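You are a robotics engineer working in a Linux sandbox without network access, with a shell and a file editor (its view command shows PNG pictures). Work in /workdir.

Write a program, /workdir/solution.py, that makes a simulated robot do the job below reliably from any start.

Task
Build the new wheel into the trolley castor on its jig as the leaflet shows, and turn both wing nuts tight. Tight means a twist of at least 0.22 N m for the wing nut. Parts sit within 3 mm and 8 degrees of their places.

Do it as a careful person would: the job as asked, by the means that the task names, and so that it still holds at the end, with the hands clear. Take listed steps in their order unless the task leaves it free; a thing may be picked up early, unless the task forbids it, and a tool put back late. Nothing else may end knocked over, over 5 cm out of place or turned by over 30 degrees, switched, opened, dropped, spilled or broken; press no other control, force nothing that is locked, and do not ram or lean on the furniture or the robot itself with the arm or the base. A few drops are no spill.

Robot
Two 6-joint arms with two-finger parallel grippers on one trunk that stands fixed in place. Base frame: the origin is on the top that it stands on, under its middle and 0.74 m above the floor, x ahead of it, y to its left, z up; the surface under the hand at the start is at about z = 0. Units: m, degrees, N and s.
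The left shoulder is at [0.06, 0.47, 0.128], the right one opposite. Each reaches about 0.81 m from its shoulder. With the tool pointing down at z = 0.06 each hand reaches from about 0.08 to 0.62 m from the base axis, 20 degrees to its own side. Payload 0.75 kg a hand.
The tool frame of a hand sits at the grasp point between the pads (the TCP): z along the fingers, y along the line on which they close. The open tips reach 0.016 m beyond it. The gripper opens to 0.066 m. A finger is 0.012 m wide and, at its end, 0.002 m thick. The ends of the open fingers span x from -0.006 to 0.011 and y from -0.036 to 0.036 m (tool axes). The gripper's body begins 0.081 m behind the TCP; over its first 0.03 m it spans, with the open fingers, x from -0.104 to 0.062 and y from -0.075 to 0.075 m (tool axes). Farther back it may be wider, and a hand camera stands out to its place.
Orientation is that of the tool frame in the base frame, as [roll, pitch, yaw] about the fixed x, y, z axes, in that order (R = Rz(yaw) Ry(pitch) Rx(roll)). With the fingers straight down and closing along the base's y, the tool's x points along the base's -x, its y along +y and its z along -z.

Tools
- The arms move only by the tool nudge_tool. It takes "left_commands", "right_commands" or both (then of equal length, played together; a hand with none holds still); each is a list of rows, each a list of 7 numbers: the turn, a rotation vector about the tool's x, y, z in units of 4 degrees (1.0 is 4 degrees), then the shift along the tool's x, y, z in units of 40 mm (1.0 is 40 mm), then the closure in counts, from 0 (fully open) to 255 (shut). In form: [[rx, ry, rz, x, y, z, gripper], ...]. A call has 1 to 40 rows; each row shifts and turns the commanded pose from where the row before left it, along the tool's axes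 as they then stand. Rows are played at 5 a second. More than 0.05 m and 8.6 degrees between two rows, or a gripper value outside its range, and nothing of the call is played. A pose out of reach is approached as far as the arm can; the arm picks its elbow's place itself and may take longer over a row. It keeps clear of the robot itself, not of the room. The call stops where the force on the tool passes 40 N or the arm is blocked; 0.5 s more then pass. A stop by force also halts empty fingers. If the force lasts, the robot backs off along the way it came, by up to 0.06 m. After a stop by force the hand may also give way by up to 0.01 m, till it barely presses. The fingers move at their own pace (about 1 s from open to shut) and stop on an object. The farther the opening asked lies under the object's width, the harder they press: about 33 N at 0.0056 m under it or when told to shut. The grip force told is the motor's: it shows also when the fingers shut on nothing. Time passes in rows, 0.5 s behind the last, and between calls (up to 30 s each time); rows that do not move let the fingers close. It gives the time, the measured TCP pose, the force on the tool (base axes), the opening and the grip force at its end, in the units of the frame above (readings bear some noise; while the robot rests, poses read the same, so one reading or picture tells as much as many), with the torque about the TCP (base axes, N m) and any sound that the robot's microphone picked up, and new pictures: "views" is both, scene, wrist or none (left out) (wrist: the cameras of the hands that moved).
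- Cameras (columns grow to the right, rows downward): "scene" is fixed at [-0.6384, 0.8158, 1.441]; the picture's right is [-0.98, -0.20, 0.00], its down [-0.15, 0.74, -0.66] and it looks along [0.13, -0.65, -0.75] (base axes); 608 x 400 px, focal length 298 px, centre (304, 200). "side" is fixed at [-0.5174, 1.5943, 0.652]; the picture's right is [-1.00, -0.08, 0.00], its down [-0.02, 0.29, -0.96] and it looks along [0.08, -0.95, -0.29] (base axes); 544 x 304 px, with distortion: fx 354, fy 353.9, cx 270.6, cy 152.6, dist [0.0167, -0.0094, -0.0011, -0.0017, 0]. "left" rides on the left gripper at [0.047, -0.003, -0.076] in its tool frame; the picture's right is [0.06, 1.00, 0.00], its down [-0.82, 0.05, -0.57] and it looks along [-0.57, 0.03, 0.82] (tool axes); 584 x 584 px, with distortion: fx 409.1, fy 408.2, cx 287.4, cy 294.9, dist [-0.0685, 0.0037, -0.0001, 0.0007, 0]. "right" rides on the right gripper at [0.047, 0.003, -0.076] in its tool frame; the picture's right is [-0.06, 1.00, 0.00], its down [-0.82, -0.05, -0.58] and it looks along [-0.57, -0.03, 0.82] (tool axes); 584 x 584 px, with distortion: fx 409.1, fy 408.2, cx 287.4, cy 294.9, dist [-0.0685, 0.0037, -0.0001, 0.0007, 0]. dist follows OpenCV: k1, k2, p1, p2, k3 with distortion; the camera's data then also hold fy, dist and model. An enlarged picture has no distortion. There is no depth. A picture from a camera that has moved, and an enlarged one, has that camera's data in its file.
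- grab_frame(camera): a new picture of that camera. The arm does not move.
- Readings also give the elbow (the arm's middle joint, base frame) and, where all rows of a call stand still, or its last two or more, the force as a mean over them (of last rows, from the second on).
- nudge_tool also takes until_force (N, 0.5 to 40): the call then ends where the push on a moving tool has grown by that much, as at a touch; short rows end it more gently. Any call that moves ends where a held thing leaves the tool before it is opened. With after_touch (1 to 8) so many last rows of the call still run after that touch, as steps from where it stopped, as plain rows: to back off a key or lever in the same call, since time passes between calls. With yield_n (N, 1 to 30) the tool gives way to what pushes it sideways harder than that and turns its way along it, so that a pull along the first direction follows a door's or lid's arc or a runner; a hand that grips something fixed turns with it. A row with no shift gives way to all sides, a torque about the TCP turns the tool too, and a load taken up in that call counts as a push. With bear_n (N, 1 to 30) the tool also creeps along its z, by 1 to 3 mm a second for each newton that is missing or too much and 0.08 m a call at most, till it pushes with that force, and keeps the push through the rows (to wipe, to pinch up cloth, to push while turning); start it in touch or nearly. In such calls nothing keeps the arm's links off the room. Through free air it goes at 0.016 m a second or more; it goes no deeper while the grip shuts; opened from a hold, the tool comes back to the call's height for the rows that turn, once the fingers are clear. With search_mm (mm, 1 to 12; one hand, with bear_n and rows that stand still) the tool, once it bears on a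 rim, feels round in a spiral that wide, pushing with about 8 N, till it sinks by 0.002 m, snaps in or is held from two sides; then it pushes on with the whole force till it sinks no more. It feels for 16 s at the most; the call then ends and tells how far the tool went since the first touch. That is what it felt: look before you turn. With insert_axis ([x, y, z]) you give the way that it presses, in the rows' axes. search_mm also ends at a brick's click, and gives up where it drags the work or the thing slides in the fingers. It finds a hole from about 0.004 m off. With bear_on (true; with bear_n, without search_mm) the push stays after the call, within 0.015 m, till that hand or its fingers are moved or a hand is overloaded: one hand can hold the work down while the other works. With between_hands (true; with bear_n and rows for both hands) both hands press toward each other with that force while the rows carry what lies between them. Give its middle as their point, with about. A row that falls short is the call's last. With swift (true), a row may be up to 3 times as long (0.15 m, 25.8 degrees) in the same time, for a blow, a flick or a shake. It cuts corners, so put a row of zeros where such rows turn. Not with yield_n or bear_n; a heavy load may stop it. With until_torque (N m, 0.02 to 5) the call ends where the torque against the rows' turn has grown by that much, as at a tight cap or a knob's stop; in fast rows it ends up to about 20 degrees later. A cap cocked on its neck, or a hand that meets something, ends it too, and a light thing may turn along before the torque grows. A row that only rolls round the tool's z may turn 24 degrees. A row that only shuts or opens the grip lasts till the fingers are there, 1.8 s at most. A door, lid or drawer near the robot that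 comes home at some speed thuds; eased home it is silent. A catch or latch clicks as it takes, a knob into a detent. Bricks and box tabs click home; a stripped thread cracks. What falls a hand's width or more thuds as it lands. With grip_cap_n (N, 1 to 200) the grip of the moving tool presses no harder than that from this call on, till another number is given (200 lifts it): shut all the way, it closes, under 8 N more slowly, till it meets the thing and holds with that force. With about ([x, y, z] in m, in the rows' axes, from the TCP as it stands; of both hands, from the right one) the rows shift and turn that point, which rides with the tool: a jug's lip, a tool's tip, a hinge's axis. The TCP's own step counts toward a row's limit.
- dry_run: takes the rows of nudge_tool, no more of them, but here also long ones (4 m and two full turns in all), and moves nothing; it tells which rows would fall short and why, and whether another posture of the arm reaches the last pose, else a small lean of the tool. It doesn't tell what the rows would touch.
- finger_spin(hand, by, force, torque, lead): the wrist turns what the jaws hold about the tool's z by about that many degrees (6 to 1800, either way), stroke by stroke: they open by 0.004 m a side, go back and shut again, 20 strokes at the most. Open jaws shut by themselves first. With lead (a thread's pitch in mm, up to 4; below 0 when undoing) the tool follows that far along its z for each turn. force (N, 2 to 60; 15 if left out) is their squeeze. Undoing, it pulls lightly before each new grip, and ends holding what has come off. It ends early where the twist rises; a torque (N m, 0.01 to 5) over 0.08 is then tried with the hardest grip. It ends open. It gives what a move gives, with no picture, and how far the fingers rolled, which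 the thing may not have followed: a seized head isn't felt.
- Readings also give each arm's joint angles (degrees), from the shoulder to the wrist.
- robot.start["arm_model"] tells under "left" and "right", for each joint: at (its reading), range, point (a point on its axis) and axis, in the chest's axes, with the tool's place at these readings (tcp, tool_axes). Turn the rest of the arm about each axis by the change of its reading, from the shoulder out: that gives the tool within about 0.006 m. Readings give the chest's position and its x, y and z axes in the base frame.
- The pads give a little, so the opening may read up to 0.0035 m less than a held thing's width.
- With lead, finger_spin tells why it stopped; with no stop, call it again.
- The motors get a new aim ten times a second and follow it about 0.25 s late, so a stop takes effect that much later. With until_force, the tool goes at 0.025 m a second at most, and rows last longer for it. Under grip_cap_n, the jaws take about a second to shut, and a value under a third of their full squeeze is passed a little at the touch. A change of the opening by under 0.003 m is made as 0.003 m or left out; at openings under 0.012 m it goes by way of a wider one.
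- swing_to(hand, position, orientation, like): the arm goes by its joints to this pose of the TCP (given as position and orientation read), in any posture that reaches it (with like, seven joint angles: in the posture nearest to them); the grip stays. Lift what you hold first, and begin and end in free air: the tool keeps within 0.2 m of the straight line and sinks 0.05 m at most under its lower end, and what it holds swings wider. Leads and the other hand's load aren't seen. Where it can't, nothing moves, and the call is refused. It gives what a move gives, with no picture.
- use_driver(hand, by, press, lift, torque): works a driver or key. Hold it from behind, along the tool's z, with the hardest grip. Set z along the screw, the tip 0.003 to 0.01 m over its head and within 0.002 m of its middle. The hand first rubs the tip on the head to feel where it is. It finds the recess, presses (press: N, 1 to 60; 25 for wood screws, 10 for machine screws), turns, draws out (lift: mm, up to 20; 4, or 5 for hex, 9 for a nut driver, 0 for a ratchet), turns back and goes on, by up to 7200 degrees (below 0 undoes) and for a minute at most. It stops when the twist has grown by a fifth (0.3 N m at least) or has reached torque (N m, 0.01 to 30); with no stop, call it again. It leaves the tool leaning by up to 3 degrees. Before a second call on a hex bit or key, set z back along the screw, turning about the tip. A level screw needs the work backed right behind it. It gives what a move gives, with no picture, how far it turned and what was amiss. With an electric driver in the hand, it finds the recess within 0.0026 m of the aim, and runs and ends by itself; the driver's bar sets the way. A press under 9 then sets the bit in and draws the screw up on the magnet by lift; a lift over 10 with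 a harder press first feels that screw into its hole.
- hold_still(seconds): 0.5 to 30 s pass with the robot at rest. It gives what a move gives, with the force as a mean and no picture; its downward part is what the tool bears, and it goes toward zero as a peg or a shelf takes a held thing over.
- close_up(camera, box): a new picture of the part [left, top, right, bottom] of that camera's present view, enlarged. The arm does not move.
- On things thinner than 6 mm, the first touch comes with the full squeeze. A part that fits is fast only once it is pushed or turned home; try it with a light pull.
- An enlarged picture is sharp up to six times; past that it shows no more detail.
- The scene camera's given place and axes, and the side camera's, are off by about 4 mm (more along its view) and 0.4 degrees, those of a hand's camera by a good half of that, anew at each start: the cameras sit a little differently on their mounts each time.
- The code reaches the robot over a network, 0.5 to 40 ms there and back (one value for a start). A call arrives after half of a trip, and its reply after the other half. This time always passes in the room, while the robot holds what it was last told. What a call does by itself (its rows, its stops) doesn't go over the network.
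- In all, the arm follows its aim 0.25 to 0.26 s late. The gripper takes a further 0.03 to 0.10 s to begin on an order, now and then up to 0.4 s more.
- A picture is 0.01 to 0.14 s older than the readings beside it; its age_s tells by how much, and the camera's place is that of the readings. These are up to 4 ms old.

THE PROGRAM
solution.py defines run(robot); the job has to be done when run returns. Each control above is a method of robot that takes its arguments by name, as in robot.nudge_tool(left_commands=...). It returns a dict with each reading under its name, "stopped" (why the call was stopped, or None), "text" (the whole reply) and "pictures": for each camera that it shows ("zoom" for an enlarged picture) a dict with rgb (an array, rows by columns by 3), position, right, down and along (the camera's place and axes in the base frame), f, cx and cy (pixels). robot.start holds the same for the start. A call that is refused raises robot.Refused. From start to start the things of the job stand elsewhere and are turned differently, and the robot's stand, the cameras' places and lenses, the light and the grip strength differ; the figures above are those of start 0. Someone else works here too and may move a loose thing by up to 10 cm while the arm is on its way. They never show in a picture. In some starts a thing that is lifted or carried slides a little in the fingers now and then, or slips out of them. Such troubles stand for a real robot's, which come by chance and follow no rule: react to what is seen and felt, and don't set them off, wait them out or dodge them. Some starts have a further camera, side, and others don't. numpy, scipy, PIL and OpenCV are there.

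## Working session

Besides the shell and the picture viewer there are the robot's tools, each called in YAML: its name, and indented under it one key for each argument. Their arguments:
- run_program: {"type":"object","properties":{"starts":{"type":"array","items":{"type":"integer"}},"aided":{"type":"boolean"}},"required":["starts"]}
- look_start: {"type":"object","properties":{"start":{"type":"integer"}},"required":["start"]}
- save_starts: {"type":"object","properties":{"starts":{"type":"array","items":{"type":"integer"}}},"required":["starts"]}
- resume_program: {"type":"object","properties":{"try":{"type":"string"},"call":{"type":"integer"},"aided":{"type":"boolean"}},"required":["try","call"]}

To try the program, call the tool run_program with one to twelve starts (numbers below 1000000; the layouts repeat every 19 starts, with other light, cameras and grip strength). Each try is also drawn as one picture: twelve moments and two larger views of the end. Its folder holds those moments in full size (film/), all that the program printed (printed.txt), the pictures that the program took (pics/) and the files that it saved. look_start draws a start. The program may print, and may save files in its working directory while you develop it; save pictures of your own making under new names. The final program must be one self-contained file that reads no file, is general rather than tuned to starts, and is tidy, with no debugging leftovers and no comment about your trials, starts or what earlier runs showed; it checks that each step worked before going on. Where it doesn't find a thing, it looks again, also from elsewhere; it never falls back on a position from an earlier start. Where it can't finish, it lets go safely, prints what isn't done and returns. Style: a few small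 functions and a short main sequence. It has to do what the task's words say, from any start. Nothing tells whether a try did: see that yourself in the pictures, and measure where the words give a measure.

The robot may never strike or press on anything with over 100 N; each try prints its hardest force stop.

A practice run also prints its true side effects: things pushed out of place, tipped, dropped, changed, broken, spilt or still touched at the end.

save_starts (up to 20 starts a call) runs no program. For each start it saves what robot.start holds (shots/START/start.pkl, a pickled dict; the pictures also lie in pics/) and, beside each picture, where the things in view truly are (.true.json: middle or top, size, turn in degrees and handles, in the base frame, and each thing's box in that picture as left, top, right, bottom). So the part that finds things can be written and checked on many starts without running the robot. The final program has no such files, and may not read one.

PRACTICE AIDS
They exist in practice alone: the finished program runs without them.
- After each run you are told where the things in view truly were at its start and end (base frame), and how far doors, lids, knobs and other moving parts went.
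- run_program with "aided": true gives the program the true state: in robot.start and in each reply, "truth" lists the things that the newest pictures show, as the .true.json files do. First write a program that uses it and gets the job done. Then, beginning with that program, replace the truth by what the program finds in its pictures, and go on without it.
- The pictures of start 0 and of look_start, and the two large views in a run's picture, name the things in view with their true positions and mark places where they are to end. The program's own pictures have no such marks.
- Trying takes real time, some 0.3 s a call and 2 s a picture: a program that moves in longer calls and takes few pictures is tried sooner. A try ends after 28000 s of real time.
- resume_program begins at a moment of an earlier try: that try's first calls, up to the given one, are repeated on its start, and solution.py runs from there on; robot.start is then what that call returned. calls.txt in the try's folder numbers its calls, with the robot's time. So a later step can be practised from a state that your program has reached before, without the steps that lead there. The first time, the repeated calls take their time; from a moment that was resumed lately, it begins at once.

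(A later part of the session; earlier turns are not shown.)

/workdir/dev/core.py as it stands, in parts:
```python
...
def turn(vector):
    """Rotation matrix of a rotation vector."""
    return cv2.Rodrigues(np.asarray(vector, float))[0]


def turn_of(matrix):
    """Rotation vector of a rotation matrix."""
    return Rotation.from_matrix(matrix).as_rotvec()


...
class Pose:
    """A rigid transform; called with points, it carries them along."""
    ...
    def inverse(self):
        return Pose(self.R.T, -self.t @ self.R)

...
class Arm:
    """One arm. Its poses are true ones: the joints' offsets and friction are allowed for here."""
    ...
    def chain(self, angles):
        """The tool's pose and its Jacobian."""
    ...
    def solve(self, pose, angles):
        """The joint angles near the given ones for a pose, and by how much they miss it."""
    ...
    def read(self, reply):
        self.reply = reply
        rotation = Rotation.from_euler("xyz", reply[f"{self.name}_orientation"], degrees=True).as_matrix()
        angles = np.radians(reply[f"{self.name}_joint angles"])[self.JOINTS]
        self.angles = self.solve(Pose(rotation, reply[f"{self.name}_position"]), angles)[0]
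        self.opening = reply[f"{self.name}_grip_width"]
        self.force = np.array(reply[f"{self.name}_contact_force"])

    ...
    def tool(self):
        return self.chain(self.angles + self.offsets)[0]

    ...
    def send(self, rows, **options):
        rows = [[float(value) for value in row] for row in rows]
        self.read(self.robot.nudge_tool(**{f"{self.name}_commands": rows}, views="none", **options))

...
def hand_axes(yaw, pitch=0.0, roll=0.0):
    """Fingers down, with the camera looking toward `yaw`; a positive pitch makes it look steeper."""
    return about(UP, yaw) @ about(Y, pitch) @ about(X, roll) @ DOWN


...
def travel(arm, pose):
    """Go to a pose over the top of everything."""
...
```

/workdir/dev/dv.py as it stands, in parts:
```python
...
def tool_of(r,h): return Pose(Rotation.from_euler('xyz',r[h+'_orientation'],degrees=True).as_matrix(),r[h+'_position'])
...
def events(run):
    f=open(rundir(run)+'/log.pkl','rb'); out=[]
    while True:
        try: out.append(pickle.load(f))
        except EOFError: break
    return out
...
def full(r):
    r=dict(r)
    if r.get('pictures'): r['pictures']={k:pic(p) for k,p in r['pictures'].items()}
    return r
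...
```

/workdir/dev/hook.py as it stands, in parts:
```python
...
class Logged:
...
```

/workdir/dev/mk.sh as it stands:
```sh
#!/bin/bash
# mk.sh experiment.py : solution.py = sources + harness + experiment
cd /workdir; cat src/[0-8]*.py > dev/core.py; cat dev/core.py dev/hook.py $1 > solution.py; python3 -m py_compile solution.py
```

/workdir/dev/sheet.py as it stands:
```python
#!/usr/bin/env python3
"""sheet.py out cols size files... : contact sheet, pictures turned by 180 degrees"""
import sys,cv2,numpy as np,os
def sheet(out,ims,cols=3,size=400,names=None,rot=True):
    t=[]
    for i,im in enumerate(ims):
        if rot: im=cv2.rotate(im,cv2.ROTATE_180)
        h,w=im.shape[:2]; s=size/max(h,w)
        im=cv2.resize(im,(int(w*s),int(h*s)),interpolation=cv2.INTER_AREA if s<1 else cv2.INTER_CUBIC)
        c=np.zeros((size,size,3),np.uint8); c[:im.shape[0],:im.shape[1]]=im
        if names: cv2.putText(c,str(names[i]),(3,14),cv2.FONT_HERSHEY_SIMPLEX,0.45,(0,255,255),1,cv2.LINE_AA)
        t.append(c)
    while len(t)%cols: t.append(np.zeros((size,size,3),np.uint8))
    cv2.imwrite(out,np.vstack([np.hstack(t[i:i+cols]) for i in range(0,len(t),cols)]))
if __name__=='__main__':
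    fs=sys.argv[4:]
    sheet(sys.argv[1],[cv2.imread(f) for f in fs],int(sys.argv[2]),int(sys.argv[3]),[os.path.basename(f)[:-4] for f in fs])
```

View /workdir/pics/a.png

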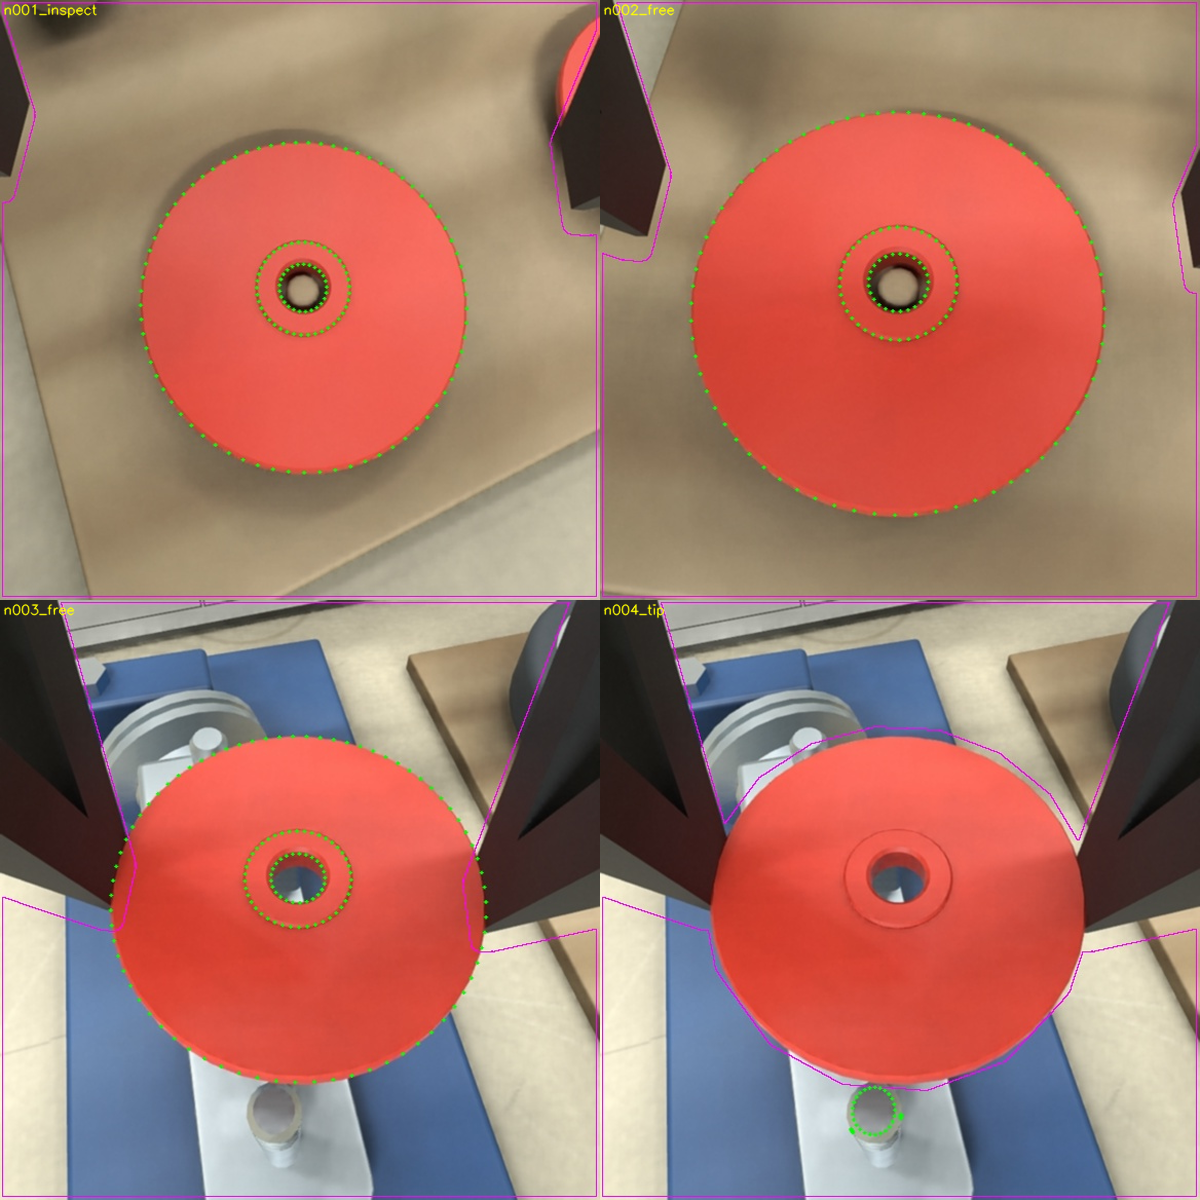

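```bash
cd /workdir/dev; cat > w1.py <<'EOF'
from dv import *
import sys
run,hand,a,b=sys.argv[1],sys.argv[2],int(sys.argv[3]),int(sys.argv[4])
ev=events(run); calls=[e for e in ev if e[0]=='call']
class R: start=full(ev[0][2])
arm=Arm(R,hand)
cmd=tool_of(R.start,hand); ca=arm.angles.copy(); prev=ca.copy(); pc=ca.copy()
for i,e in enumerate(calls,1):
    name,kw=e[1]
    if name!='nudge_tool' or hand+'_commands' not in kw: continue
    for r in kw[hand+'_commands']:
        cmd=cmd@Pose(turn(np.radians(np.array(r[:3])*4)),np.array(r[3:6])*0.04); ca=arm.solve(cmd,ca)[0]
    arm.read(e[2])
    if a<=i<=b: print(i,len(kw[hand+'_commands']),'dcmd',np.degrees(ca-pc).round(2),'dq',np.degrees(arm.angles-prev).round(2),'lag',np.degrees(ca-arm.angles).round(2),'F',arm.force,e[2]['stopped'] or '')
    prev=arm.angles.copy(); pc=ca.copy()
EOF
python3 w1.py 12:7 left 36 70
```

```text
37 11 dcmd [ 24.92  23.78 -25.15  -4.14   5.03 -19.01] dq [ 25.    22.88 -24.01  -4.38   4.86 -18.48] lag [ 0.42  1.07 -1.34 -0.23  0.64 -0.02] F [-3.6  2.7 -2.1] 
39 9 dcmd [-11.38 -14.78  27.94   0.05 -25.93   3.53] dq [-10.83 -13.96  26.63   0.   -25.19   3.32] lag [-0.13  0.25 -0.02 -0.18 -0.1   0.19] F [ 3.6 -1.9  1.3] 
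40 2 dcmd [ -0.55   4.57   6.67   0.1  -10.51  -0.05] dq [ -0.97   3.74   6.42   0.02 -10.24  -0.32] lag [ 0.29  1.09  0.23 -0.1  -0.37  0.46] F [0.8 0.4 2.5] 
42 2 dcmd [ 0.04 -4.42 -6.35  0.    9.74 -0.  ] dq [-0.13 -3.25 -5.27  0.14  9.09  0.4 ] lag [ 0.46 -0.09 -0.85 -0.23  0.28  0.05] F [ 0.4 -0.4 -3.1] 
43 8 dcmd [ 0.49 -0.05 -0.93 -0.1   0.6  29.73] dq [ 0.7  -0.29 -0.99 -0.    0.57 29.67] lag [ 0.25  0.14 -0.8  -0.33  0.3   0.11] F [ 0.7 -0.1 -1.7] 
44 6 dcmd [ -0.32   9.43  10.93  -0.12 -19.29   0.08] dq [ -0.18   8.79  10.06   0.2  -19.22  -0.52] lag [ 0.11  0.79  0.07 -0.65  0.22  0.71] F [ 1.6 -1.2  2.2] 
46 1 dcmd [-0.08  1.49  1.02 -0.28 -1.83  0.58] dq [ 0.05  1.62  0.8  -0.41 -1.62  1.2 ] lag [-0.01  0.66  0.29 -0.52  0.02  0.09] F [0.6 0.2 1.6] 
47 3 dcmd [-0.12  1.7   1.21  0.28 -3.03 -0.68] dq [-0.04  1.65  1.45  0.   -3.25 -0.48] lag [-0.1   0.72  0.05 -0.24  0.23 -0.11] F [ 1.3 -1.1  3.7] 
48 1 dcmd [ 0.   -0.06 -0.5   0.    0.07 -0.  ] dq [-0.01  0.27 -0.03  0.06  0.22 -0.35] lag [-0.08  0.39 -0.42 -0.3   0.08  0.24] F [-1.7  1.5 -0.9] 
49 1 dcmd [-0.06  0.   -0.43  0.08  0.42  0.25] dq [-0.27  0.08 -0.26  0.34  0.    0.11] lag [ 0.13  0.31 -0.6  -0.55  0.49  0.38] F [-2.4  2.1 -0.9] 
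50 1 dcmd [ 0.37  0.   -0.26 -0.4   0.44  0.07] dq [ 0.02  0.01 -0.04 -0.05  0.17 -0.04] lag [ 0.48  0.3  -0.82 -0.91  0.77  0.49] F [-1.1  1.4 -2.8] 
51 1 dcmd [0. 0. 0. 0. 0. 0.] dq [-0.02 -0.07 -0.08  0.06  0.24 -0.25] lag [ 0.5   0.37 -0.74 -0.97  0.52  0.74] F [-0.3  1.1 -0.7] 
52 7 dcmd [ 0.06 -3.59 -2.    0.04  5.31 -0.01] dq [ 0.02 -2.97 -1.84 -0.3   5.32  0.15] lag [ 0.54 -0.25 -0.9  -0.63  0.52  0.59] F [ 0.4 -0.1 -3.8] 
53 6 dcmd [  0.2   -8.66 -10.31   0.08  18.97   0.02] dq [  0.66  -8.57 -10.56  -0.23  19.18   0.72] lag [ 0.08 -0.34 -0.65 -0.32  0.3  -0.12] F [ 0.8 -0.3 -2.8] 
54 19 dcmd [ 34.65  59.9  -80.11   0.38  20.61  14.37] dq [ 34.77  59.16 -80.32  -0.33  20.84  14.65] lag [-0.03  0.4  -0.43  0.39  0.07 -0.4 ] F [-4.1  9.6 -3.4] 
55 2 dcmd [-0.34 -1.43  5.91  0.85 -5.85 -0.27] dq [ 0.02  0.12  5.77  0.62 -5.96 -0.57] lag [-0.4  -1.15 -0.29  0.62  0.18 -0.11] F [  4.9 -12.1  -0.1] 
57 7 dcmd [ 2.49 -5.94 10.07  0.21 -4.45  3.16] dq [ 1.93 -5.78  9.52  0.48 -3.94  2.77] lag [ 0.17 -1.31  0.26  0.35 -0.34  0.29] F [  4.  -10.6   0.8] 
58 1 dcmd [ 0.41  0.76  1.11 -0.24 -1.3   0.37] dq [ 0.54 -0.06  1.05 -0.15 -1.3   0.48] lag [ 0.04 -0.5   0.33  0.26 -0.34  0.17] F [ 2.5 -5.9  1.3] 
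59 1 dcmd [-0.3  -0.    0.26 -0.08 -0.18 -0.18] dq [ 0.01 -0.11  0.56 -0.06 -0.37 -0.01] lag [-0.27 -0.38  0.02  0.24 -0.15  0.01] F [ 2.6 -6.3  0.4] 
60 1 dcmd [-0.16 -0.    0.   -0.   -0.16 -0.11] dq [-0.11  0.13 -0.05 -0.14 -0.07  0.1 ] lag [-0.32 -0.51  0.07  0.38 -0.24 -0.2 ] F [ 1.  -4.6  0. ] 
61 1 dcmd [-0.04 -0.   -0.83  0.14  0.44 -0.2 ] dq [-0.15 -0.07 -0.19 -0.02  0.13 -0.23] lag [-0.22 -0.44 -0.57  0.54  0.06 -0.18] F [-1.4  4.  -1.7] 
62 1 dcmd [ 0.16 -0.    0.    0.12  0.05  0.09] dq [-0.02  0.07 -0.38  0.06  0.24 -0.01] lag [-0.04 -0.51 -0.19  0.6  -0.13 -0.08] F [ 0.   1.  -0.5] 
63 1 dcmd [ 0.13  0.    0.48  0.07 -0.1   0.03] dq [ 0.02 -0.05  0.13  0.27 -0.25 -0.02] lag [ 0.07 -0.46  0.16  0.39  0.02 -0.02] F [ 2.2 -5.5  0.9] 
64 1 dcmd [ 0.11  0.    0.25 -0.37  0.07  0.05] dq [ 0.02 -0.01  0.45 -0.25 -0.    0.12] lag [ 0.16 -0.45 -0.05  0.26  0.1  -0.09] F [ 2.6 -5.9  0.3] 
65 1 dcmd [ 0.09 -0.   -0.54  0.16  0.04 -0.07] dq [ 0.09  0.02 -0.02 -0.    0.   -0.11] lag [ 0.17 -0.48 -0.57  0.43  0.14 -0.05] F [ 1.3 -2.6 -0.6] 
66 1 dcmd [ 0.   -0.   -0.2   0.04  0.08  0.06] dq [-0.   -0.01  0.01  0.   -0.01  0.1 ] lag [ 0.17 -0.47 -0.79  0.47  0.23 -0.09] F [ 0.8  0.  -2.7] 
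67 7 dcmd [ 0.02  1.05  1.44  0.04 -1.51 -0.07] dq [ 0.06 -0.01  1.05  0.04 -1.54  0.08] lag [ 0.12  0.59 -0.39  0.47  0.26 -0.24] F [ 0.9 -0.5  2.7] 
```

```bash
cd /workdir; cat > exp/e4.py <<'EOF'

def run(robot):
    robot = Logged(robot)
    arm = Arm(robot, 'left')
    travel(arm, Pose(hand_axes(-40), [0.22, 0.0, 0.16]))
    cmd = arm.angles.copy()
    def step(d, rows=1, hold=0):
        nonlocal cmd
        out = []
        for k in range(rows):
            s = arm.chain(cmd)[0].inverse() @ arm.chain(cmd + d / rows)[0]; cmd = cmd + d / rows
            out.append([*(np.degrees(turn_of(s.R)) / 4), *(s.t / 0.04), 0])
        out += [[0] * 7] * hold
        before = arm.angles; p = arm.tool.t
        arm.send(out)
        print(np.degrees(d).round(2).tolist(), rows, hold, 'dq', np.degrees(arm.angles - before).round(2).tolist(), 'dp', ((arm.tool.t - p) * 1e3).round(1).tolist(), arm.reply['left_joint angles'], arm.force.tolist(), file=f)
    f = open('notes.txt', 'w')
    E = np.radians(np.eye(6))
    for k in range(4): step(0 * E[0])
    for j, size in ((4, .15), (3, .15), (0, .12), (2, .25), (1, .35)):
        for sign in (1, -1):
            for k in range(6): step(E[j] * size * sign)
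            for k in range(2): step(0 * E[0])
    f.close()
EOF
dev/mk.sh exp/e4.py
```

```text
(no output)
```

run_program:
  starts: [7]
  aided: true

```text
start 7: the program ran to its end; ended at 65 s after 85 calls; force stops 0; side effects: none; picture: runs/013_start7/film.png
truly, at the start (base frame, m): castor fork middle [0.283, -0.022, 0.041], turned -5.0 degrees; thread guard middle [0.255, 0.337, 0.019], turned 87.0 degrees; thread guard middle [0.251, 0.247, 0.019], turned 87.0 degrees; ball bearing middle [0.346, 0.352, 0.02], turned 87.0 degrees; ball bearing middle [0.34, 0.222, 0.02], turned 87.0 degrees; brass spacer middle [0.378, 0.333, 0.014], turned -27.0 degrees; new trolley wheel middle [0.311, -0.177, 0.027], turned 87.0 degrees; fork side plate middle [0.3, -0.296, 0.026], turned -3.0 degrees; flat washer middle [0.223, -0.132, 0.017], turned 87.0 degrees; flat washer middle [0.22, -0.187, 0.017], turned 87.0 degrees; wing nut middle [0.163, -0.215, 0.01], turned -170.0 degrees; wing nut middle [0.138, -0.335, 0.01], turned -93.0 degrees; wheel board middle [0.278, -0.23, 0.01], turned -93.0 degrees; castor leaflet middle [0.519, 0.055, 0.133], turned -92.0 degrees; hub parts board middle [0.298, 0.289, 0.01], turned -93.0 degrees; shelf divider middle [0.272, 0.182, -0.214], turned -93.0 degrees
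truly, at the end (base frame, m): castor fork middle [0.283, -0.022, 0.041], turned -5.0 degrees; thread guard middle [0.255, 0.337, 0.019], turned 87.0 degrees; thread guard middle [0.251, 0.247, 0.019], turned 87.0 degrees; ball bearing middle [0.346, 0.352, 0.02], turned 87.0 degrees; ball bearing middle [0.34, 0.222, 0.02], turned 87.0 degrees; brass spacer middle [0.378, 0.333, 0.014], turned -27.0 degrees; new trolley wheel middle [0.311, -0.177, 0.027], turned 87.0 degrees; fork side plate middle [0.3, -0.296, 0.026], turned -3.0 degrees; flat washer middle [0.223, -0.132, 0.017], turned 87.0 degrees; flat washer middle [0.22, -0.187, 0.017], turned 87.0 degrees; wing nut middle [0.163, -0.215, 0.01], turned -170.0 degrees; wing nut middle [0.138, -0.335, 0.01], turned -93.0 degrees; wheel board middle [0.278, -0.23, 0.01], turned -93.0 degrees; castor leaflet middle [0.519, 0.055, 0.133], turned -92.0 degrees; hub parts board middle [0.298, 0.289, 0.01], turned -93.0 degrees; shelf divider middle [0.272, 0.182, -0.214], turned -93.0 degrees
```

```bash
cd /workdir; sed 's/0\.0\b/0/g; s/-0\b\([],]\)/0\1/g; s/,//g' runs/013_start7/notes.txt | awk '{gsub(/\[|\]/,""); printf "%s %s %s %s %s | %5s %5s %5s %5s %5s %5s | %4s %4s %4s | %s %s %s\n",$1,$2,$3,$4,$5,$10,$11,$12,$13,$14,$15,$17,$18,$19,$27,$28,$29}'
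```

```text
0 0 0 0 0 |  0.03 -0.05  0.05 -0.06 -0.08 -0.27 |    0 -0.1  0.2 | -2.9 8.5 -2.3
0 0 0 0 0 |     0     0     0     0     0     0 |    0    0    0 | -2.3 7.8 -2.3
0 0 0 0 0 |     0     0     0     0     0     0 |    0    0    0 | -2.1 8.2 -1.1
0 0 0 0 0 |     0     0     0     0     0     0 |    0    0    0 | -3.1 8.4 -2.4
0 0 0 0 0.15 |     0     0     0     0     0     0 |    0    0    0 | -0.3 4.7 -1.1
0 0 0 0 0.15 | -0.03  0.32 -0.41  0.07   0.4 -0.04 |  0.1 -0.2 -0.6 | -2.8 7.7 -2.6
0 0 0 0 0.15 |     0     0     0     0     0     0 |    0    0    0 | -1.7 6.2 -2.0
0 0 0 0 0.15 |     0     0     0     0     0     0 |    0    0    0 | 0.6 -1.4 1.4
0 0 0 0 0.15 |  0.01  0.04 -0.12 -0.01  0.44  0.01 | -0.4  1.0  0.3 | -1.9 7.6 -2.6
0 0 0 0 0.15 |     0  0.02 -0.04     0  0.02     0 |    0 -0.1    0 | 0.1 -0.7 1.7
0 0 0 0 0 |     0     0     0     0     0     0 |    0    0    0 | -0.4 0.3 0.2
0 0 0 0 0 |     0     0     0     0     0     0 |    0    0    0 | 0.5 -0.2 0.3
0 0 0 0 -0.15 |     0     0     0     0     0     0 |    0    0    0 | 0.6 -1.3 2.2
0 0 0 0 -0.15 | -0.03  0.06 -0.09  0.05  0.12 -0.14 |  0.1  0.1    0 | -1.0 3.0 -0.6
0 0 0 0 -0.15 |  0.02  0.05 -0.11 -0.07 -0.25  0.02 |  0.5 -1.2  0.1 | 0.3 -0.1 1.7
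0 0 0 0 -0.15 |     0     0     0     0     0     0 |    0    0    0 | -1.7 3.2 -0.6
0 0 0 0 -0.15 | -0.02 -0.09  0.18  0.01 -0.45 -0.02 |  0.4 -0.8 -0.2 | -0.5 -0.3 0.3
0 0 0 0 -0.15 |     0  0.05 -0.09     0  0.04     0 |  0.1 -0.2    0 | -0.7 3.3 0.1
0 0 0 0 0 |     0     0     0     0     0     0 |    0    0    0 | -0.9 1.9 0.1
0 0 0 0 0 |     0     0     0     0     0     0 |    0    0    0 | -1.9 2.7 -0.5
0 0 0 0.15 0 |     0     0     0     0     0     0 |    0    0    0 | -1.3 1.9 -0.3
0 0 0 0.15 0 |     0     0  0.02     0 -0.02     0 |    0    0 -0.1 | -2.4 6.9 -1.3
0 0 0 0.15 0 |     0 -0.06  0.04  0.22     0     0 | -0.8 -0.1  0.3 | -1.4 4.7 -0.3
0 0 0 0.15 0 |  0.01 -0.01  0.03     0 -0.02  0.01 | -0.1    0 -0.1 | -2.3 7.1 -1.2
0 0 0 0.15 0 |     0  0.11 -0.07  0.27  0.03 -0.01 | -0.8 -0.5 -0.6 | -2.8 7.6 -2.7
0 0 0 0.15 0 |     0     0     0     0     0     0 |    0    0    0 | -1.3 5.6 -1.9
0 0 0 0 0 |     0     0     0     0     0     0 |    0    0    0 | -1.3 5.3 -0.9
0 0 0 0 0 |     0     0     0     0     0     0 |    0    0    0 | -1.7 4.8 -1.1
0 0 0 -0.15 0 |     0     0     0     0     0     0 |    0    0    0 | -0.9 1.6 -0.4
0 0 0 -0.15 0 |     0     0     0     0     0     0 |    0    0    0 | -1.4 2.0 0.1
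0 0 0 -0.15 0 |     0     0     0     0     0  -0.1 |    0    0    0 | -0.9 0.4 -0.2
0 0 0 -0.15 0 |  0.03  0.01 -0.01 -0.22  0.02  0.03 |  0.5  0.2    0 | -1.7 6.3 -2.4
0 0 0 -0.15 0 | -0.01  0.01 -0.03     0  0.02 -0.01 |  0.1    0  0.1 | -1.7 5.7 -2.0
0 0 0 -0.15 0 |     0     0     0     0     0     0 |    0    0    0 | -2.8 6.1 -1.6
0 0 0 0 0 |     0     0     0     0     0     0 |    0    0    0 | -2.3 6.3 -2.2
0 0 0 0 0 |     0     0     0     0     0     0 |    0    0    0 | -2.4 6.3 -2.2
0.12 0 0 0 0 |     0     0     0     0     0     0 |    0    0    0 | -1.2 4.9 -0.8
0.12 0 0 0 0 |     0     0     0     0     0     0 |    0    0    0 | -1.2 3.6 -0.1
0.12 0 0 0 0 |  0.01 -0.02  0.03 -0.14 -0.05 -0.09 |  0.4  0.1    0 | -0.6 4.3 0.2
0.12 0 0 0 0 |  0.17     0  0.01 -0.08  0.05  0.07 | -1.2 -0.2    0 | -2.4 7.2 -2.5
0.12 0 0 0 0 |  0.07 -0.01 -0.03  0.09     0 -0.03 | -0.8 -0.4  0.3 | -0.8 3.6 -0.8
0.12 0 0 0 0 |  0.17  0.05 -0.05 -0.08  0.05  0.07 | -1.1 -0.4 -0.2 | -0.5 2.6 1.3
0 0 0 0 0 | -0.04 -0.01  0.02  0.08 -0.06 -0.04 |  0.1 -0.1    0 | 1.2 -0.6 1.8
0 0 0 0 0 |     0     0     0     0     0     0 |    0    0    0 | 0.1 0 2.1
-0.12 0 0 0 0 |     0     0     0     0     0     0 |    0    0    0 | 1.1 -0.4 1.0
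-0.12 0 0 0 0 |     0     0     0     0     0     0 |    0    0    0 | 0.1 0.4 1.0
-0.12 0 0 0 0 |     0     0     0     0     0     0 |    0    0    0 | 0.3 -0.8 1.1
-0.12 0 0 0 0 |     0     0     0     0     0  -0.1 |    0    0    0 | -1.4 3.5 -0.5
-0.12 0 0 0 0 | -0.03 -0.03  0.03 -0.22  0.02  0.17 |  0.9  0.5  0.1 | -1.5 4.4 0
-0.12 0 0 0 0 | -0.14  0.02 -0.04     0  0.02 -0.04 |  1.2  0.3    0 | -1.1 2.6 0.3
0 0 0 0 0 |     0     0     0     0     0     0 |    0    0    0 | -0.4 -0.2 1.3
0 0 0 0 0 |     0     0     0     0     0     0 |    0    0    0 | 0.3 0.5 0.8
0 0 0.25 0 0 | -0.01  0.07   0.1     0 -0.17 -0.01 |  0.2 -0.2 -1.1 | 0.4 -3.0 1.2
0 0 0.25 0 0 | -0.01 -0.07  0.86  0.02 -0.57 -0.01 | -0.3  1.1 -3.9 | 2.6 -5.2 2.5
0 0 0.25 0 0 |  -0.1 -0.01  0.08 -0.07  0.21  -0.1 |  0.7  1.3 -0.3 | -1.8 1.1 0.1
0 0 0.25 0 0 |  0.03  0.04  0.16  0.02  0.02  0.03 | -0.5  0.5 -1.2 | 1.6 -4.8 2.3
0 0 0.25 0 0 |     0 -0.07   0.2     0 -0.12   0.2 | -0.1  0.3 -0.4 | 0.5 -3.6 0.9
0 0 0.25 0 0 | -0.03  0.11  0.42  0.06  0.14 -0.04 | -0.6  1.9 -3.1 | 1.2 -5.0 1.7
0 0 0 0 0 |     0     0  0.02     0 -0.02     0 |    0    0 -0.1 | 1.5 -4.6 2.3
0 0 0 0 0 |     0     0     0     0     0     0 |    0    0    0 | 1.6 -4.9 2.0
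0 0 -0.25 0 0 |  0.03 -0.05  0.09 -0.08  0.01  0.03 | -0.1  0.4    0 | -1.1 5.2 -1.7
0 0 -0.25 0 0 | -0.01     0 -0.72  0.04  0.58  0.08 |  0.2 -0.6  3.7 | -2.1 7.8 -3.3
0 0 -0.25 0 0 | -0.01 -0.04 -0.03  0.03 -0.07 -0.11 |  0.1 -0.3  0.5 | -2.4 6.3 -1.7
0 0 -0.25 0 0 |     0 -0.01  0.08 -0.06 -0.74  0.01 |  0.9 -2.1 -0.4 | 1.0 -3.3 0.5
0 0 -0.25 0 0 |     0  0.06 -0.13  0.02   0.3 -0.01 | -0.2  0.5  0.2 | -2.3 6.1 -2.7
0 0 -0.25 0 0 |  0.01 -0.08 -0.41  0.01  0.13  0.01 |  0.2 -1.0  2.8 | -2.7 7.0 -2.7
0 0 0 0 0 |     0     0     0     0     0     0 |    0    0    0 | -2.3 7.3 -2.7
0 0 0 0 0 |     0     0     0     0     0     0 |    0    0    0 | -2.9 7.1 -3.0
0 0.35 0 0 0 |     0  0.05 -0.09     0  0.04     0 |  0.1 -0.2    0 | -2.4 5.4 -0.3
0 0.35 0 0 0 | -0.01  0.44 -0.15  0.02 -0.06 -0.01 |  0.3 -0.9 -3.0 | -1.5 7.1 -2.6
0 0.35 0 0 0 | -0.01  0.24  0.03  0.02 -0.04 -0.02 |  0.1 -0.1 -2.2 | -2.6 5.8 -0.4
0 0.35 0 0 0 |     0  0.47 -0.04 -0.01 -0.07     0 |  0.2 -0.5 -3.9 | -2.3 8.4 -2.0
0 0.35 0 0 0 |     0  0.34 -0.08 -0.01  0.11 -0.01 |  0.1    0 -2.5 | -3.0 9.1 -2.0
0 0.35 0 0 0 |  0.03  0.35 -0.02 -0.01  0.03  0.02 | -0.2 -0.1 -2.9 | -2.4 6.8 -1.7
0 0 0 0 0 |     0     0  0.02     0 -0.02     0 |    0    0 -0.1 | -1.5 6.4 -1.8
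0 0 0 0 0 |     0     0     0     0     0     0 |    0    0    0 | -2.5 7.5 -2.4
0 -0.35 0 0 0 |     0     0 -0.02     0  0.02     0 |    0    0  0.1 | -0.2 0.7 -0.6
0 -0.35 0 0 0 |     0     0 -0.04  0.02  0.26  0.09 | -0.3  0.7  0.2 | -1.2 5.1 -2.0
0 -0.35 0 0 0 | -0.02 -0.05  0.01 -0.02 -0.19 -0.01 |  0.4 -0.5  0.3 | -1.5 3.7 -2.2
0 -0.35 0 0 0 |  0.01 -0.01     0 -0.03  0.15     0 | -0.1  0.5  0.1 | -1.0 1.5 -2.8
0 -0.35 0 0 0 |     0 -0.02 -0.34  0.04 -0.13 -0.09 |  0.4 -1.7  1.9 | 2.4 -7.5 0.1
0 -0.35 0 0 0 | -0.01 -0.48 -0.14     0  0.04 -0.01 |  0.2 -0.2  4.9 | 3.0 -10.2 1.0
0 0 0 0 0 |     0     0     0     0     0     0 |    0    0    0 | 3.2 -9.8 0.7
0 0 0 0 0 |     0     0     0     0     0     0 |    0    0    0 | 3.5 -9.8 0.5
```

```bash
cd /workdir/dev; cat > w2.py <<'EOF'
from dv import *
import sys
run,hand,a,b=sys.argv[1],sys.argv[2],int(sys.argv[3]),int(sys.argv[4])
ev=events(run); calls=[e for e in ev if e[0]=='call']
class R: start=full(ev[0][2])
arm=Arm(R,hand)
cmd=tool_of(R.start,hand); ca=arm.angles.copy(); q0=None
f=lambda v,n=2:' '.join(f'{x:5.{n}f}' for x in v)
for i,e in enumerate(calls,1):
    name,kw=e[1]
    if name!='nudge_tool' or hand+'_commands' not in kw: continue
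    for r in kw[hand+'_commands']:
        cmd=cmd@Pose(turn(np.radians(np.array(r[:3])*4)),np.array(r[3:6])*0.04); ca=arm.solve(cmd,ca)[0]
    arm.read(e[2])
    if a<=i<=b:
        if q0 is None: q0=arm.angles.copy(); c0=ca.copy()
        J=arm.chain(arm.angles)[1]; tau=-J.T@np.r_[arm.force,e[2][hand+'_wrist_torque']]
        print(f'{i:2d} t{e[2]["t"]:5.1f} c',f(np.degrees(ca-c0)[:5]),'| q',f(np.degrees(arm.angles-q0)[:5]),'| tau',f(tau[:5]))
EOF
python3 w2.py 13:7 left 4 85; python3 - <<'EOF'
import sys; sys.path.insert(0,'/workdir/dev')
from dv import *
ev=events('13:7'); print(ev[10][2]['text'])
EOF
```

```text
 4 t  4.9 c  0.00  0.00  0.00  0.00  0.00 | q  0.00  0.00  0.00  0.00  0.00 | tau  0.30 -0.34 -2.10  0.14 -1.73
 5 t  5.7 c  0.00  0.00  0.00  0.00  0.00 | q  0.00  0.00  0.00  0.00  0.00 | tau -0.12 -0.95 -2.56 -0.02 -1.80
 6 t  6.4 c  0.00  0.00 -0.00 -0.00  0.15 | q -0.00 -0.00  0.00  0.00 -0.00 | tau  0.62 -0.43 -1.27  0.26 -0.92
 7 t  7.1 c  0.00  0.00 -0.00 -0.00  0.30 | q -0.03  0.32 -0.41  0.07  0.40 | tau -0.06 -0.96 -2.34 -0.04 -1.53
 8 t  7.9 c  0.00  0.00 -0.00 -0.01  0.45 | q -0.03  0.32 -0.41  0.07  0.40 | tau  0.22 -0.70 -1.80  0.07 -1.17
 9 t  8.6 c  0.00  0.00 -0.00 -0.01  0.60 | q -0.03  0.32 -0.41  0.07  0.40 | tau  0.06  0.54  0.61  0.06  0.19
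10 t  9.3 c  0.00  0.00 -0.00 -0.01  0.75 | q -0.02  0.36 -0.53  0.06  0.84 | tau  0.30 -0.89 -2.18  0.11 -1.37
11 t 10.1 c  0.00  0.00 -0.00 -0.01  0.90 | q -0.02  0.38 -0.57  0.06  0.86 | tau -0.04  0.73  0.55 -0.02  0.04
12 t 10.8 c  0.00  0.00 -0.00 -0.01  0.90 | q -0.02  0.38 -0.57  0.06  0.86 | tau -0.13 -0.04 -0.18 -0.05 -0.24
13 t 11.6 c  0.00  0.00 -0.00 -0.01  0.90 | q -0.02  0.38 -0.57  0.06  0.86 | tau  0.24 -0.01  0.01  0.11 -0.08
14 t 12.3 c  0.00  0.00 -0.00 -0.01  0.75 | q -0.02  0.38 -0.57  0.06  0.86 | tau  0.08  0.87  0.77  0.02  0.10
15 t 13.0 c  0.00  0.00 -0.00 -0.01  0.60 | q -0.05  0.44 -0.67  0.11  0.98 | tau -0.01 -0.23 -0.85 -0.02 -0.66
16 t 13.8 c  0.00  0.00 -0.00 -0.01  0.45 | q -0.03  0.49 -0.78  0.04  0.73 | tau  0.13  0.73  0.43  0.04 -0.08
17 t 14.5 c  0.00  0.00 -0.00 -0.00  0.30 | q -0.03  0.49 -0.78  0.04  0.73 | tau -0.31 -0.26 -0.97 -0.13 -0.78
18 t 15.2 c  0.00  0.00 -0.00 -0.00  0.15 | q -0.05  0.40 -0.60  0.05  0.28 | tau -0.30  0.03 -0.01 -0.09 -0.10
19 t 16.0 c  0.00  0.00 -0.00  0.00  0.00 | q -0.06  0.46 -0.69  0.05  0.31 | tau  0.19  0.03 -0.77  0.11 -0.79
20 t 16.7 c  0.00  0.00 -0.00  0.00  0.00 | q -0.06  0.46 -0.69  0.05  0.31 | tau -0.13 -0.00 -0.51 -0.04 -0.53
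21 t 17.5 c  0.00  0.00 -0.00  0.00  0.00 | q -0.06  0.46 -0.69  0.05  0.31 | tau -0.45 -0.22 -0.85 -0.19 -0.69
22 t 18.2 c  0.00  0.00 -0.00  0.15  0.00 | q -0.06  0.46 -0.69  0.05  0.31 | tau -0.26 -0.12 -0.57 -0.10 -0.48
23 t 18.9 c  0.00  0.00 -0.00  0.30  0.00 | q -0.06  0.46 -0.67  0.05  0.29 | tau -0.07 -0.36 -1.80 -0.05 -1.38
24 t 19.7 c  0.00  0.00 -0.00  0.45  0.01 | q -0.05  0.40 -0.63  0.27  0.29 | tau  0.10 -0.02 -1.10  0.11 -0.99
25 t 20.4 c  0.00  0.00 -0.00  0.60  0.01 | q -0.04  0.40 -0.60  0.27  0.27 | tau  0.03 -0.29 -1.79  0.08 -1.40
26 t 21.1 c  0.00  0.00 -0.00  0.75  0.01 | q -0.05  0.51 -0.67  0.55  0.30 | tau -0.09 -1.01 -2.35  0.06 -1.51
27 t 21.9 c  0.00  0.00 -0.00  0.90  0.01 | q -0.05  0.51 -0.67  0.55  0.30 | tau  0.25 -0.70 -1.65  0.19 -1.06
28 t 22.6 c  0.00  0.00 -0.00  0.90  0.01 | q -0.05  0.51 -0.67  0.55  0.30 | tau  0.26 -0.19 -1.27  0.17 -0.99
29 t 23.4 c  0.00  0.00 -0.00  0.90  0.01 | q -0.05  0.51 -0.67  0.55  0.30 | tau -0.02 -0.34 -1.30  0.05 -0.95
30 t 24.1 c  0.00  0.00 -0.00  0.75  0.01 | q -0.05  0.51 -0.67  0.55  0.30 | tau -0.13 -0.15 -0.49 -0.05 -0.36
31 t 24.9 c  0.00  0.00 -0.00  0.60  0.01 | q -0.05  0.51 -0.67  0.55  0.30 | tau -0.33  0.07 -0.50 -0.07 -0.52
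32 t 25.6 c  0.00  0.00 -0.00  0.45  0.01 | q -0.05  0.51 -0.67  0.55  0.30 | tau -0.34 -0.06 -0.18 -0.07 -0.12
33 t 26.3 c  0.00  0.00 -0.00  0.30  0.00 | q -0.02  0.52 -0.69  0.32  0.32 | tau  0.22 -0.87 -1.90  0.02 -1.16
34 t 27.1 c  0.00  0.00 -0.00  0.15  0.00 | q -0.03  0.52 -0.72  0.32  0.34 | tau  0.11 -0.67 -1.64 -0.05 -1.02
35 t 27.8 c  0.00  0.00 -0.00  0.00  0.00 | q -0.03  0.52 -0.72  0.32  0.34 | tau -0.30 -0.47 -1.69 -0.23 -1.19
36 t 28.5 c  0.00  0.00 -0.00  0.00  0.00 | q -0.03  0.52 -0.72  0.32  0.34 | tau -0.09 -0.78 -1.89 -0.13 -1.21
37 t 29.3 c  0.00  0.00 -0.00  0.00  0.00 | q -0.03  0.52 -0.72  0.32  0.34 | tau -0.08 -0.75 -1.87 -0.07 -1.19
38 t 30.0 c  0.12 -0.00  0.00 -0.00 -0.00 | q -0.03  0.52 -0.72  0.32  0.34 | tau  0.19 -0.30 -1.30  0.02 -1.05
39 t 30.8 c  0.24 -0.01  0.01 -0.00 -0.00 | q -0.03  0.52 -0.72  0.32  0.34 | tau  0.01  0.06 -0.80 -0.06 -0.76
40 t 31.5 c  0.36 -0.01  0.01 -0.00 -0.00 | q -0.02  0.50 -0.68  0.19  0.30 | tau  0.39  0.20 -0.83  0.09 -0.87
41 t 32.3 c  0.48 -0.01  0.02 -0.00 -0.01 | q  0.15  0.50 -0.68  0.10  0.35 | tau -0.03 -0.90 -2.16 -0.07 -1.39
42 t 33.1 c  0.60 -0.01  0.02 -0.00 -0.01 | q  0.22  0.49 -0.71  0.19  0.34 | tau  0.19 -0.35 -1.04  0.02 -0.79
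43 t 33.9 c  0.72 -0.02  0.02 -0.00 -0.01 | q  0.39  0.54 -0.76  0.10  0.39 | tau  0.12  0.62 -0.24 -0.04 -0.63
44 t 34.6 c  0.72 -0.02  0.02 -0.00 -0.01 | q  0.34  0.53 -0.74  0.19  0.33 | tau  0.44  0.71  0.57  0.14  0.03
45 t 35.4 c  0.72 -0.02  0.02 -0.00 -0.01 | q  0.34  0.53 -0.74  0.19  0.33 | tau  0.04  0.91  0.50 -0.04 -0.13
46 t 36.1 c  0.60 -0.01  0.02 -0.00 -0.01 | q  0.34  0.53 -0.74  0.19  0.33 | tau  0.46  0.37  0.34  0.12  0.04
47 t 36.9 c  0.48 -0.01  0.02 -0.00 -0.01 | q  0.34  0.53 -0.74  0.19  0.33 | tau  0.07  0.41  0.13 -0.03 -0.17
48 t 37.6 c  0.36 -0.01  0.01 -0.00 -0.00 | q  0.34  0.53 -0.74  0.19  0.33 | tau -0.00  0.44  0.42 -0.06  0.08
49 t 38.3 c  0.24 -0.01  0.01 -0.00 -0.00 | q  0.34  0.53 -0.74  0.19  0.33 | tau -0.10 -0.16 -0.93 -0.08 -0.77
50 t 39.1 c  0.12 -0.00  0.00 -0.00 -0.00 | q  0.32  0.49 -0.71 -0.04  0.35 | tau -0.03  0.08 -1.00 -0.08 -0.98
51 t 39.9 c  0.00 -0.00  0.00  0.00 -0.00 | q  0.18  0.52 -0.74 -0.04  0.36 | tau -0.17  0.19 -0.53 -0.14 -0.61
52 t 40.6 c  0.00 -0.00  0.00  0.00 -0.00 | q  0.18  0.52 -0.74 -0.04  0.36 | tau -0.20  0.49  0.24 -0.15 -0.15
53 t 41.4 c  0.00 -0.00  0.00  0.00 -0.00 | q  0.18  0.52 -0.74 -0.04  0.36 | tau  0.23  0.33  0.09  0.02 -0.15
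54 t 42.1 c  0.00  0.00  0.25 -0.00  0.00 | q  0.16  0.58 -0.64 -0.04  0.20 | tau -0.29  0.39  0.84 -0.16  0.47
55 t 42.9 c  0.00  0.00  0.50 -0.01  0.00 | q  0.15  0.51  0.22 -0.02 -0.37 | tau  0.41  0.97  1.80  0.07  1.01
56 t 43.6 c  0.00  0.00  0.75 -0.01  0.00 | q  0.05  0.50  0.30 -0.09 -0.17 | tau -0.70  0.19 -0.20 -0.21 -0.22
57 t 44.3 c  0.00  0.00  0.99 -0.01  0.00 | q  0.08  0.55  0.46 -0.07 -0.15 | tau  0.03  0.93  1.64  0.03  0.90
58 t 45.1 c  0.00  0.00  1.24 -0.01  0.00 | q  0.08  0.47  0.65 -0.06 -0.27 | tau -0.34  0.45  1.10 -0.13  0.79
59 t 45.8 c  0.00  0.01  1.49 -0.02  0.00 | q  0.05  0.58  1.08 -0.01 -0.14 | tau -0.22  0.62  1.47 -0.07  0.89
60 t 46.6 c  0.00  0.01  1.49 -0.02  0.00 | q  0.05  0.59  1.09 -0.01 -0.15 | tau  0.01  0.91  1.57  0.02  0.82
61 t 47.3 c  0.00  0.01  1.49 -0.02  0.00 | q  0.05  0.59  1.09 -0.01 -0.15 | tau -0.00  0.74  1.53  0.02  0.87
62 t 48.0 c  0.00  0.00  1.24 -0.01  0.00 | q  0.08  0.53  1.19 -0.09 -0.14 | tau  0.29 -0.61 -1.50  0.11 -0.92
63 t 48.8 c  0.00  0.00  0.99 -0.01  0.00 | q  0.07  0.53  0.47 -0.06  0.44 | tau  0.24 -1.37 -2.58  0.07 -1.51
64 t 49.7 c  0.00  0.00  0.75 -0.01  0.00 | q  0.05  0.49  0.44 -0.03  0.37 | tau -0.12 -0.62 -1.85 -0.03 -1.27
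65 t 50.5 c  0.00  0.00  0.50 -0.01  0.00 | q  0.06  0.48  0.53 -0.08 -0.37 | tau -0.05  0.03  0.73  0.01  0.55
66 t 51.2 c  0.00  0.00  0.25 -0.00  0.00 | q  0.05  0.54  0.40 -0.06 -0.08 | tau -0.11 -1.00 -1.97 -0.05 -1.10
67 t 51.9 c  0.00 -0.00  0.00 -0.00 -0.00 | q  0.06  0.46 -0.02 -0.05  0.05 | tau -0.16 -1.03 -2.23 -0.07 -1.37
68 t 52.7 c  0.00 -0.00  0.00 -0.00 -0.00 | q  0.06  0.46 -0.02 -0.05  0.05 | tau  0.08 -1.01 -2.25  0.04 -1.39
69 t 53.4 c  0.00 -0.00  0.00 -0.00 -0.00 | q  0.06  0.46 -0.02 -0.05  0.05 | tau -0.25 -1.13 -2.31 -0.07 -1.36
70 t 54.1 c  0.00  0.35 -0.01 -0.00  0.00 | q  0.06  0.51 -0.10 -0.05  0.09 | tau -0.30 -0.11 -1.42 -0.14 -1.29
71 t 54.9 c  0.01  0.71 -0.01 -0.01  0.01 | q  0.05  0.95 -0.26 -0.03  0.03 | tau  0.43 -1.03 -2.17  0.17 -1.33
72 t 55.6 c  0.01  1.06 -0.02 -0.01  0.01 | q  0.03  1.19 -0.23 -0.01 -0.02 | tau -0.31 -0.22 -1.59 -0.12 -1.41
73 t 56.4 c  0.01  1.41 -0.03 -0.02  0.02 | q  0.04  1.66 -0.26 -0.03 -0.09 | tau  0.25 -0.81 -2.39  0.11 -1.69
74 t 57.1 c  0.02  1.77 -0.04 -0.02  0.02 | q  0.03  1.99 -0.35 -0.04  0.02 | tau  0.04 -0.72 -2.48  0.03 -1.75
75 t 57.9 c  0.02  2.12 -0.05 -0.02  0.03 | q  0.06  2.34 -0.37 -0.06  0.05 | tau -0.03 -0.68 -1.95  0.01 -1.34
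76 t 58.6 c  0.02  2.12 -0.05 -0.02  0.03 | q  0.06  2.34 -0.35 -0.06  0.03 | tau  0.31 -0.74 -1.84  0.12 -1.20
77 t 59.3 c  0.02  2.12 -0.05 -0.02  0.03 | q  0.06  2.34 -0.35 -0.06  0.03 | tau  0.03 -1.02 -2.31  0.00 -1.47
78 t 60.1 c  0.02  1.77 -0.04 -0.02  0.02 | q  0.06  2.34 -0.37 -0.06  0.05 | tau -0.00 -0.35 -0.39  0.03 -0.20
79 t 60.8 c  0.01  1.41 -0.03 -0.02  0.02 | q  0.06  2.34 -0.40 -0.03  0.31 | tau  0.26 -0.81 -1.57  0.12 -0.89
80 t 61.5 c  0.01  1.06 -0.02 -0.01  0.01 | q  0.04  2.30 -0.39 -0.05  0.12 | tau -0.14 -0.92 -1.36 -0.04 -0.65
81 t 62.3 c  0.01  0.71 -0.01 -0.01  0.01 | q  0.05  2.29 -0.39 -0.08  0.26 | tau -0.24 -1.26 -1.07 -0.07 -0.21
82 t 63.0 c  0.00  0.35 -0.01 -0.00  0.00 | q  0.05  2.27 -0.73 -0.04  0.13 | tau -0.07 -0.02  1.74  0.01  1.61
83 t 63.8 c  0.00 -0.00  0.00 -0.00 -0.00 | q  0.04  1.79 -0.87 -0.05  0.16 | tau -0.23  0.22  2.43 -0.08  2.03
84 t 64.5 c  0.00 -0.00  0.00 -0.00 -0.00 | q  0.04  1.79 -0.87 -0.05  0.16 | tau -0.03  0.10  2.30 -0.02  1.99
85 t 65.2 c  0.00 -0.00  0.00 -0.00 -0.00 | q  0.04  1.79 -0.87 -0.05  0.16 | tau  0.08 -0.04  2.22  0.06  1.98
t: 9.3
left_position: [0.2182, 0.0012, 0.1571]
left_orientation: [179.2, -0.9, 140.1]
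left_contact_force: [-1.9, 7.6, -2.6]
left_wrist_torque: [-0.17, -0.04, -0.01]
left_grip_width: 0.0659
left_grip_force: 0.1
left_joint angles: [71.4, 29.4, 0.0, 61.2, -0.2, 90.7, 31.4]
left_elbow: [0.1231, 0.281, 0.36]
right_position: [0.3593, -0.211, 0.2219]
right_orientation: [-179.3, -0.6, -179.8]
right_contact_force: [0.1, -0.2, -0.4]
right_wrist_torque: [0.02, 0.06, 0.04]
right_grip_width: 0.0659
right_grip_force: 0.0
right_joint angles: [40.9, 7.7, 0.0, 81.5, -0.1, 91.7, 40.7]
right_elbow: [0.135, -0.4052, 0.417]
left joints allow a turn about the tool's z of: [200.0, -140.0]
chest position: [-0.0002, -0.0, 0.128]
chest axes: [[1.0, 0.0, 0.0], [0.0, 1.0, 0.0], [0.0, 0.0, 1.0]]
```

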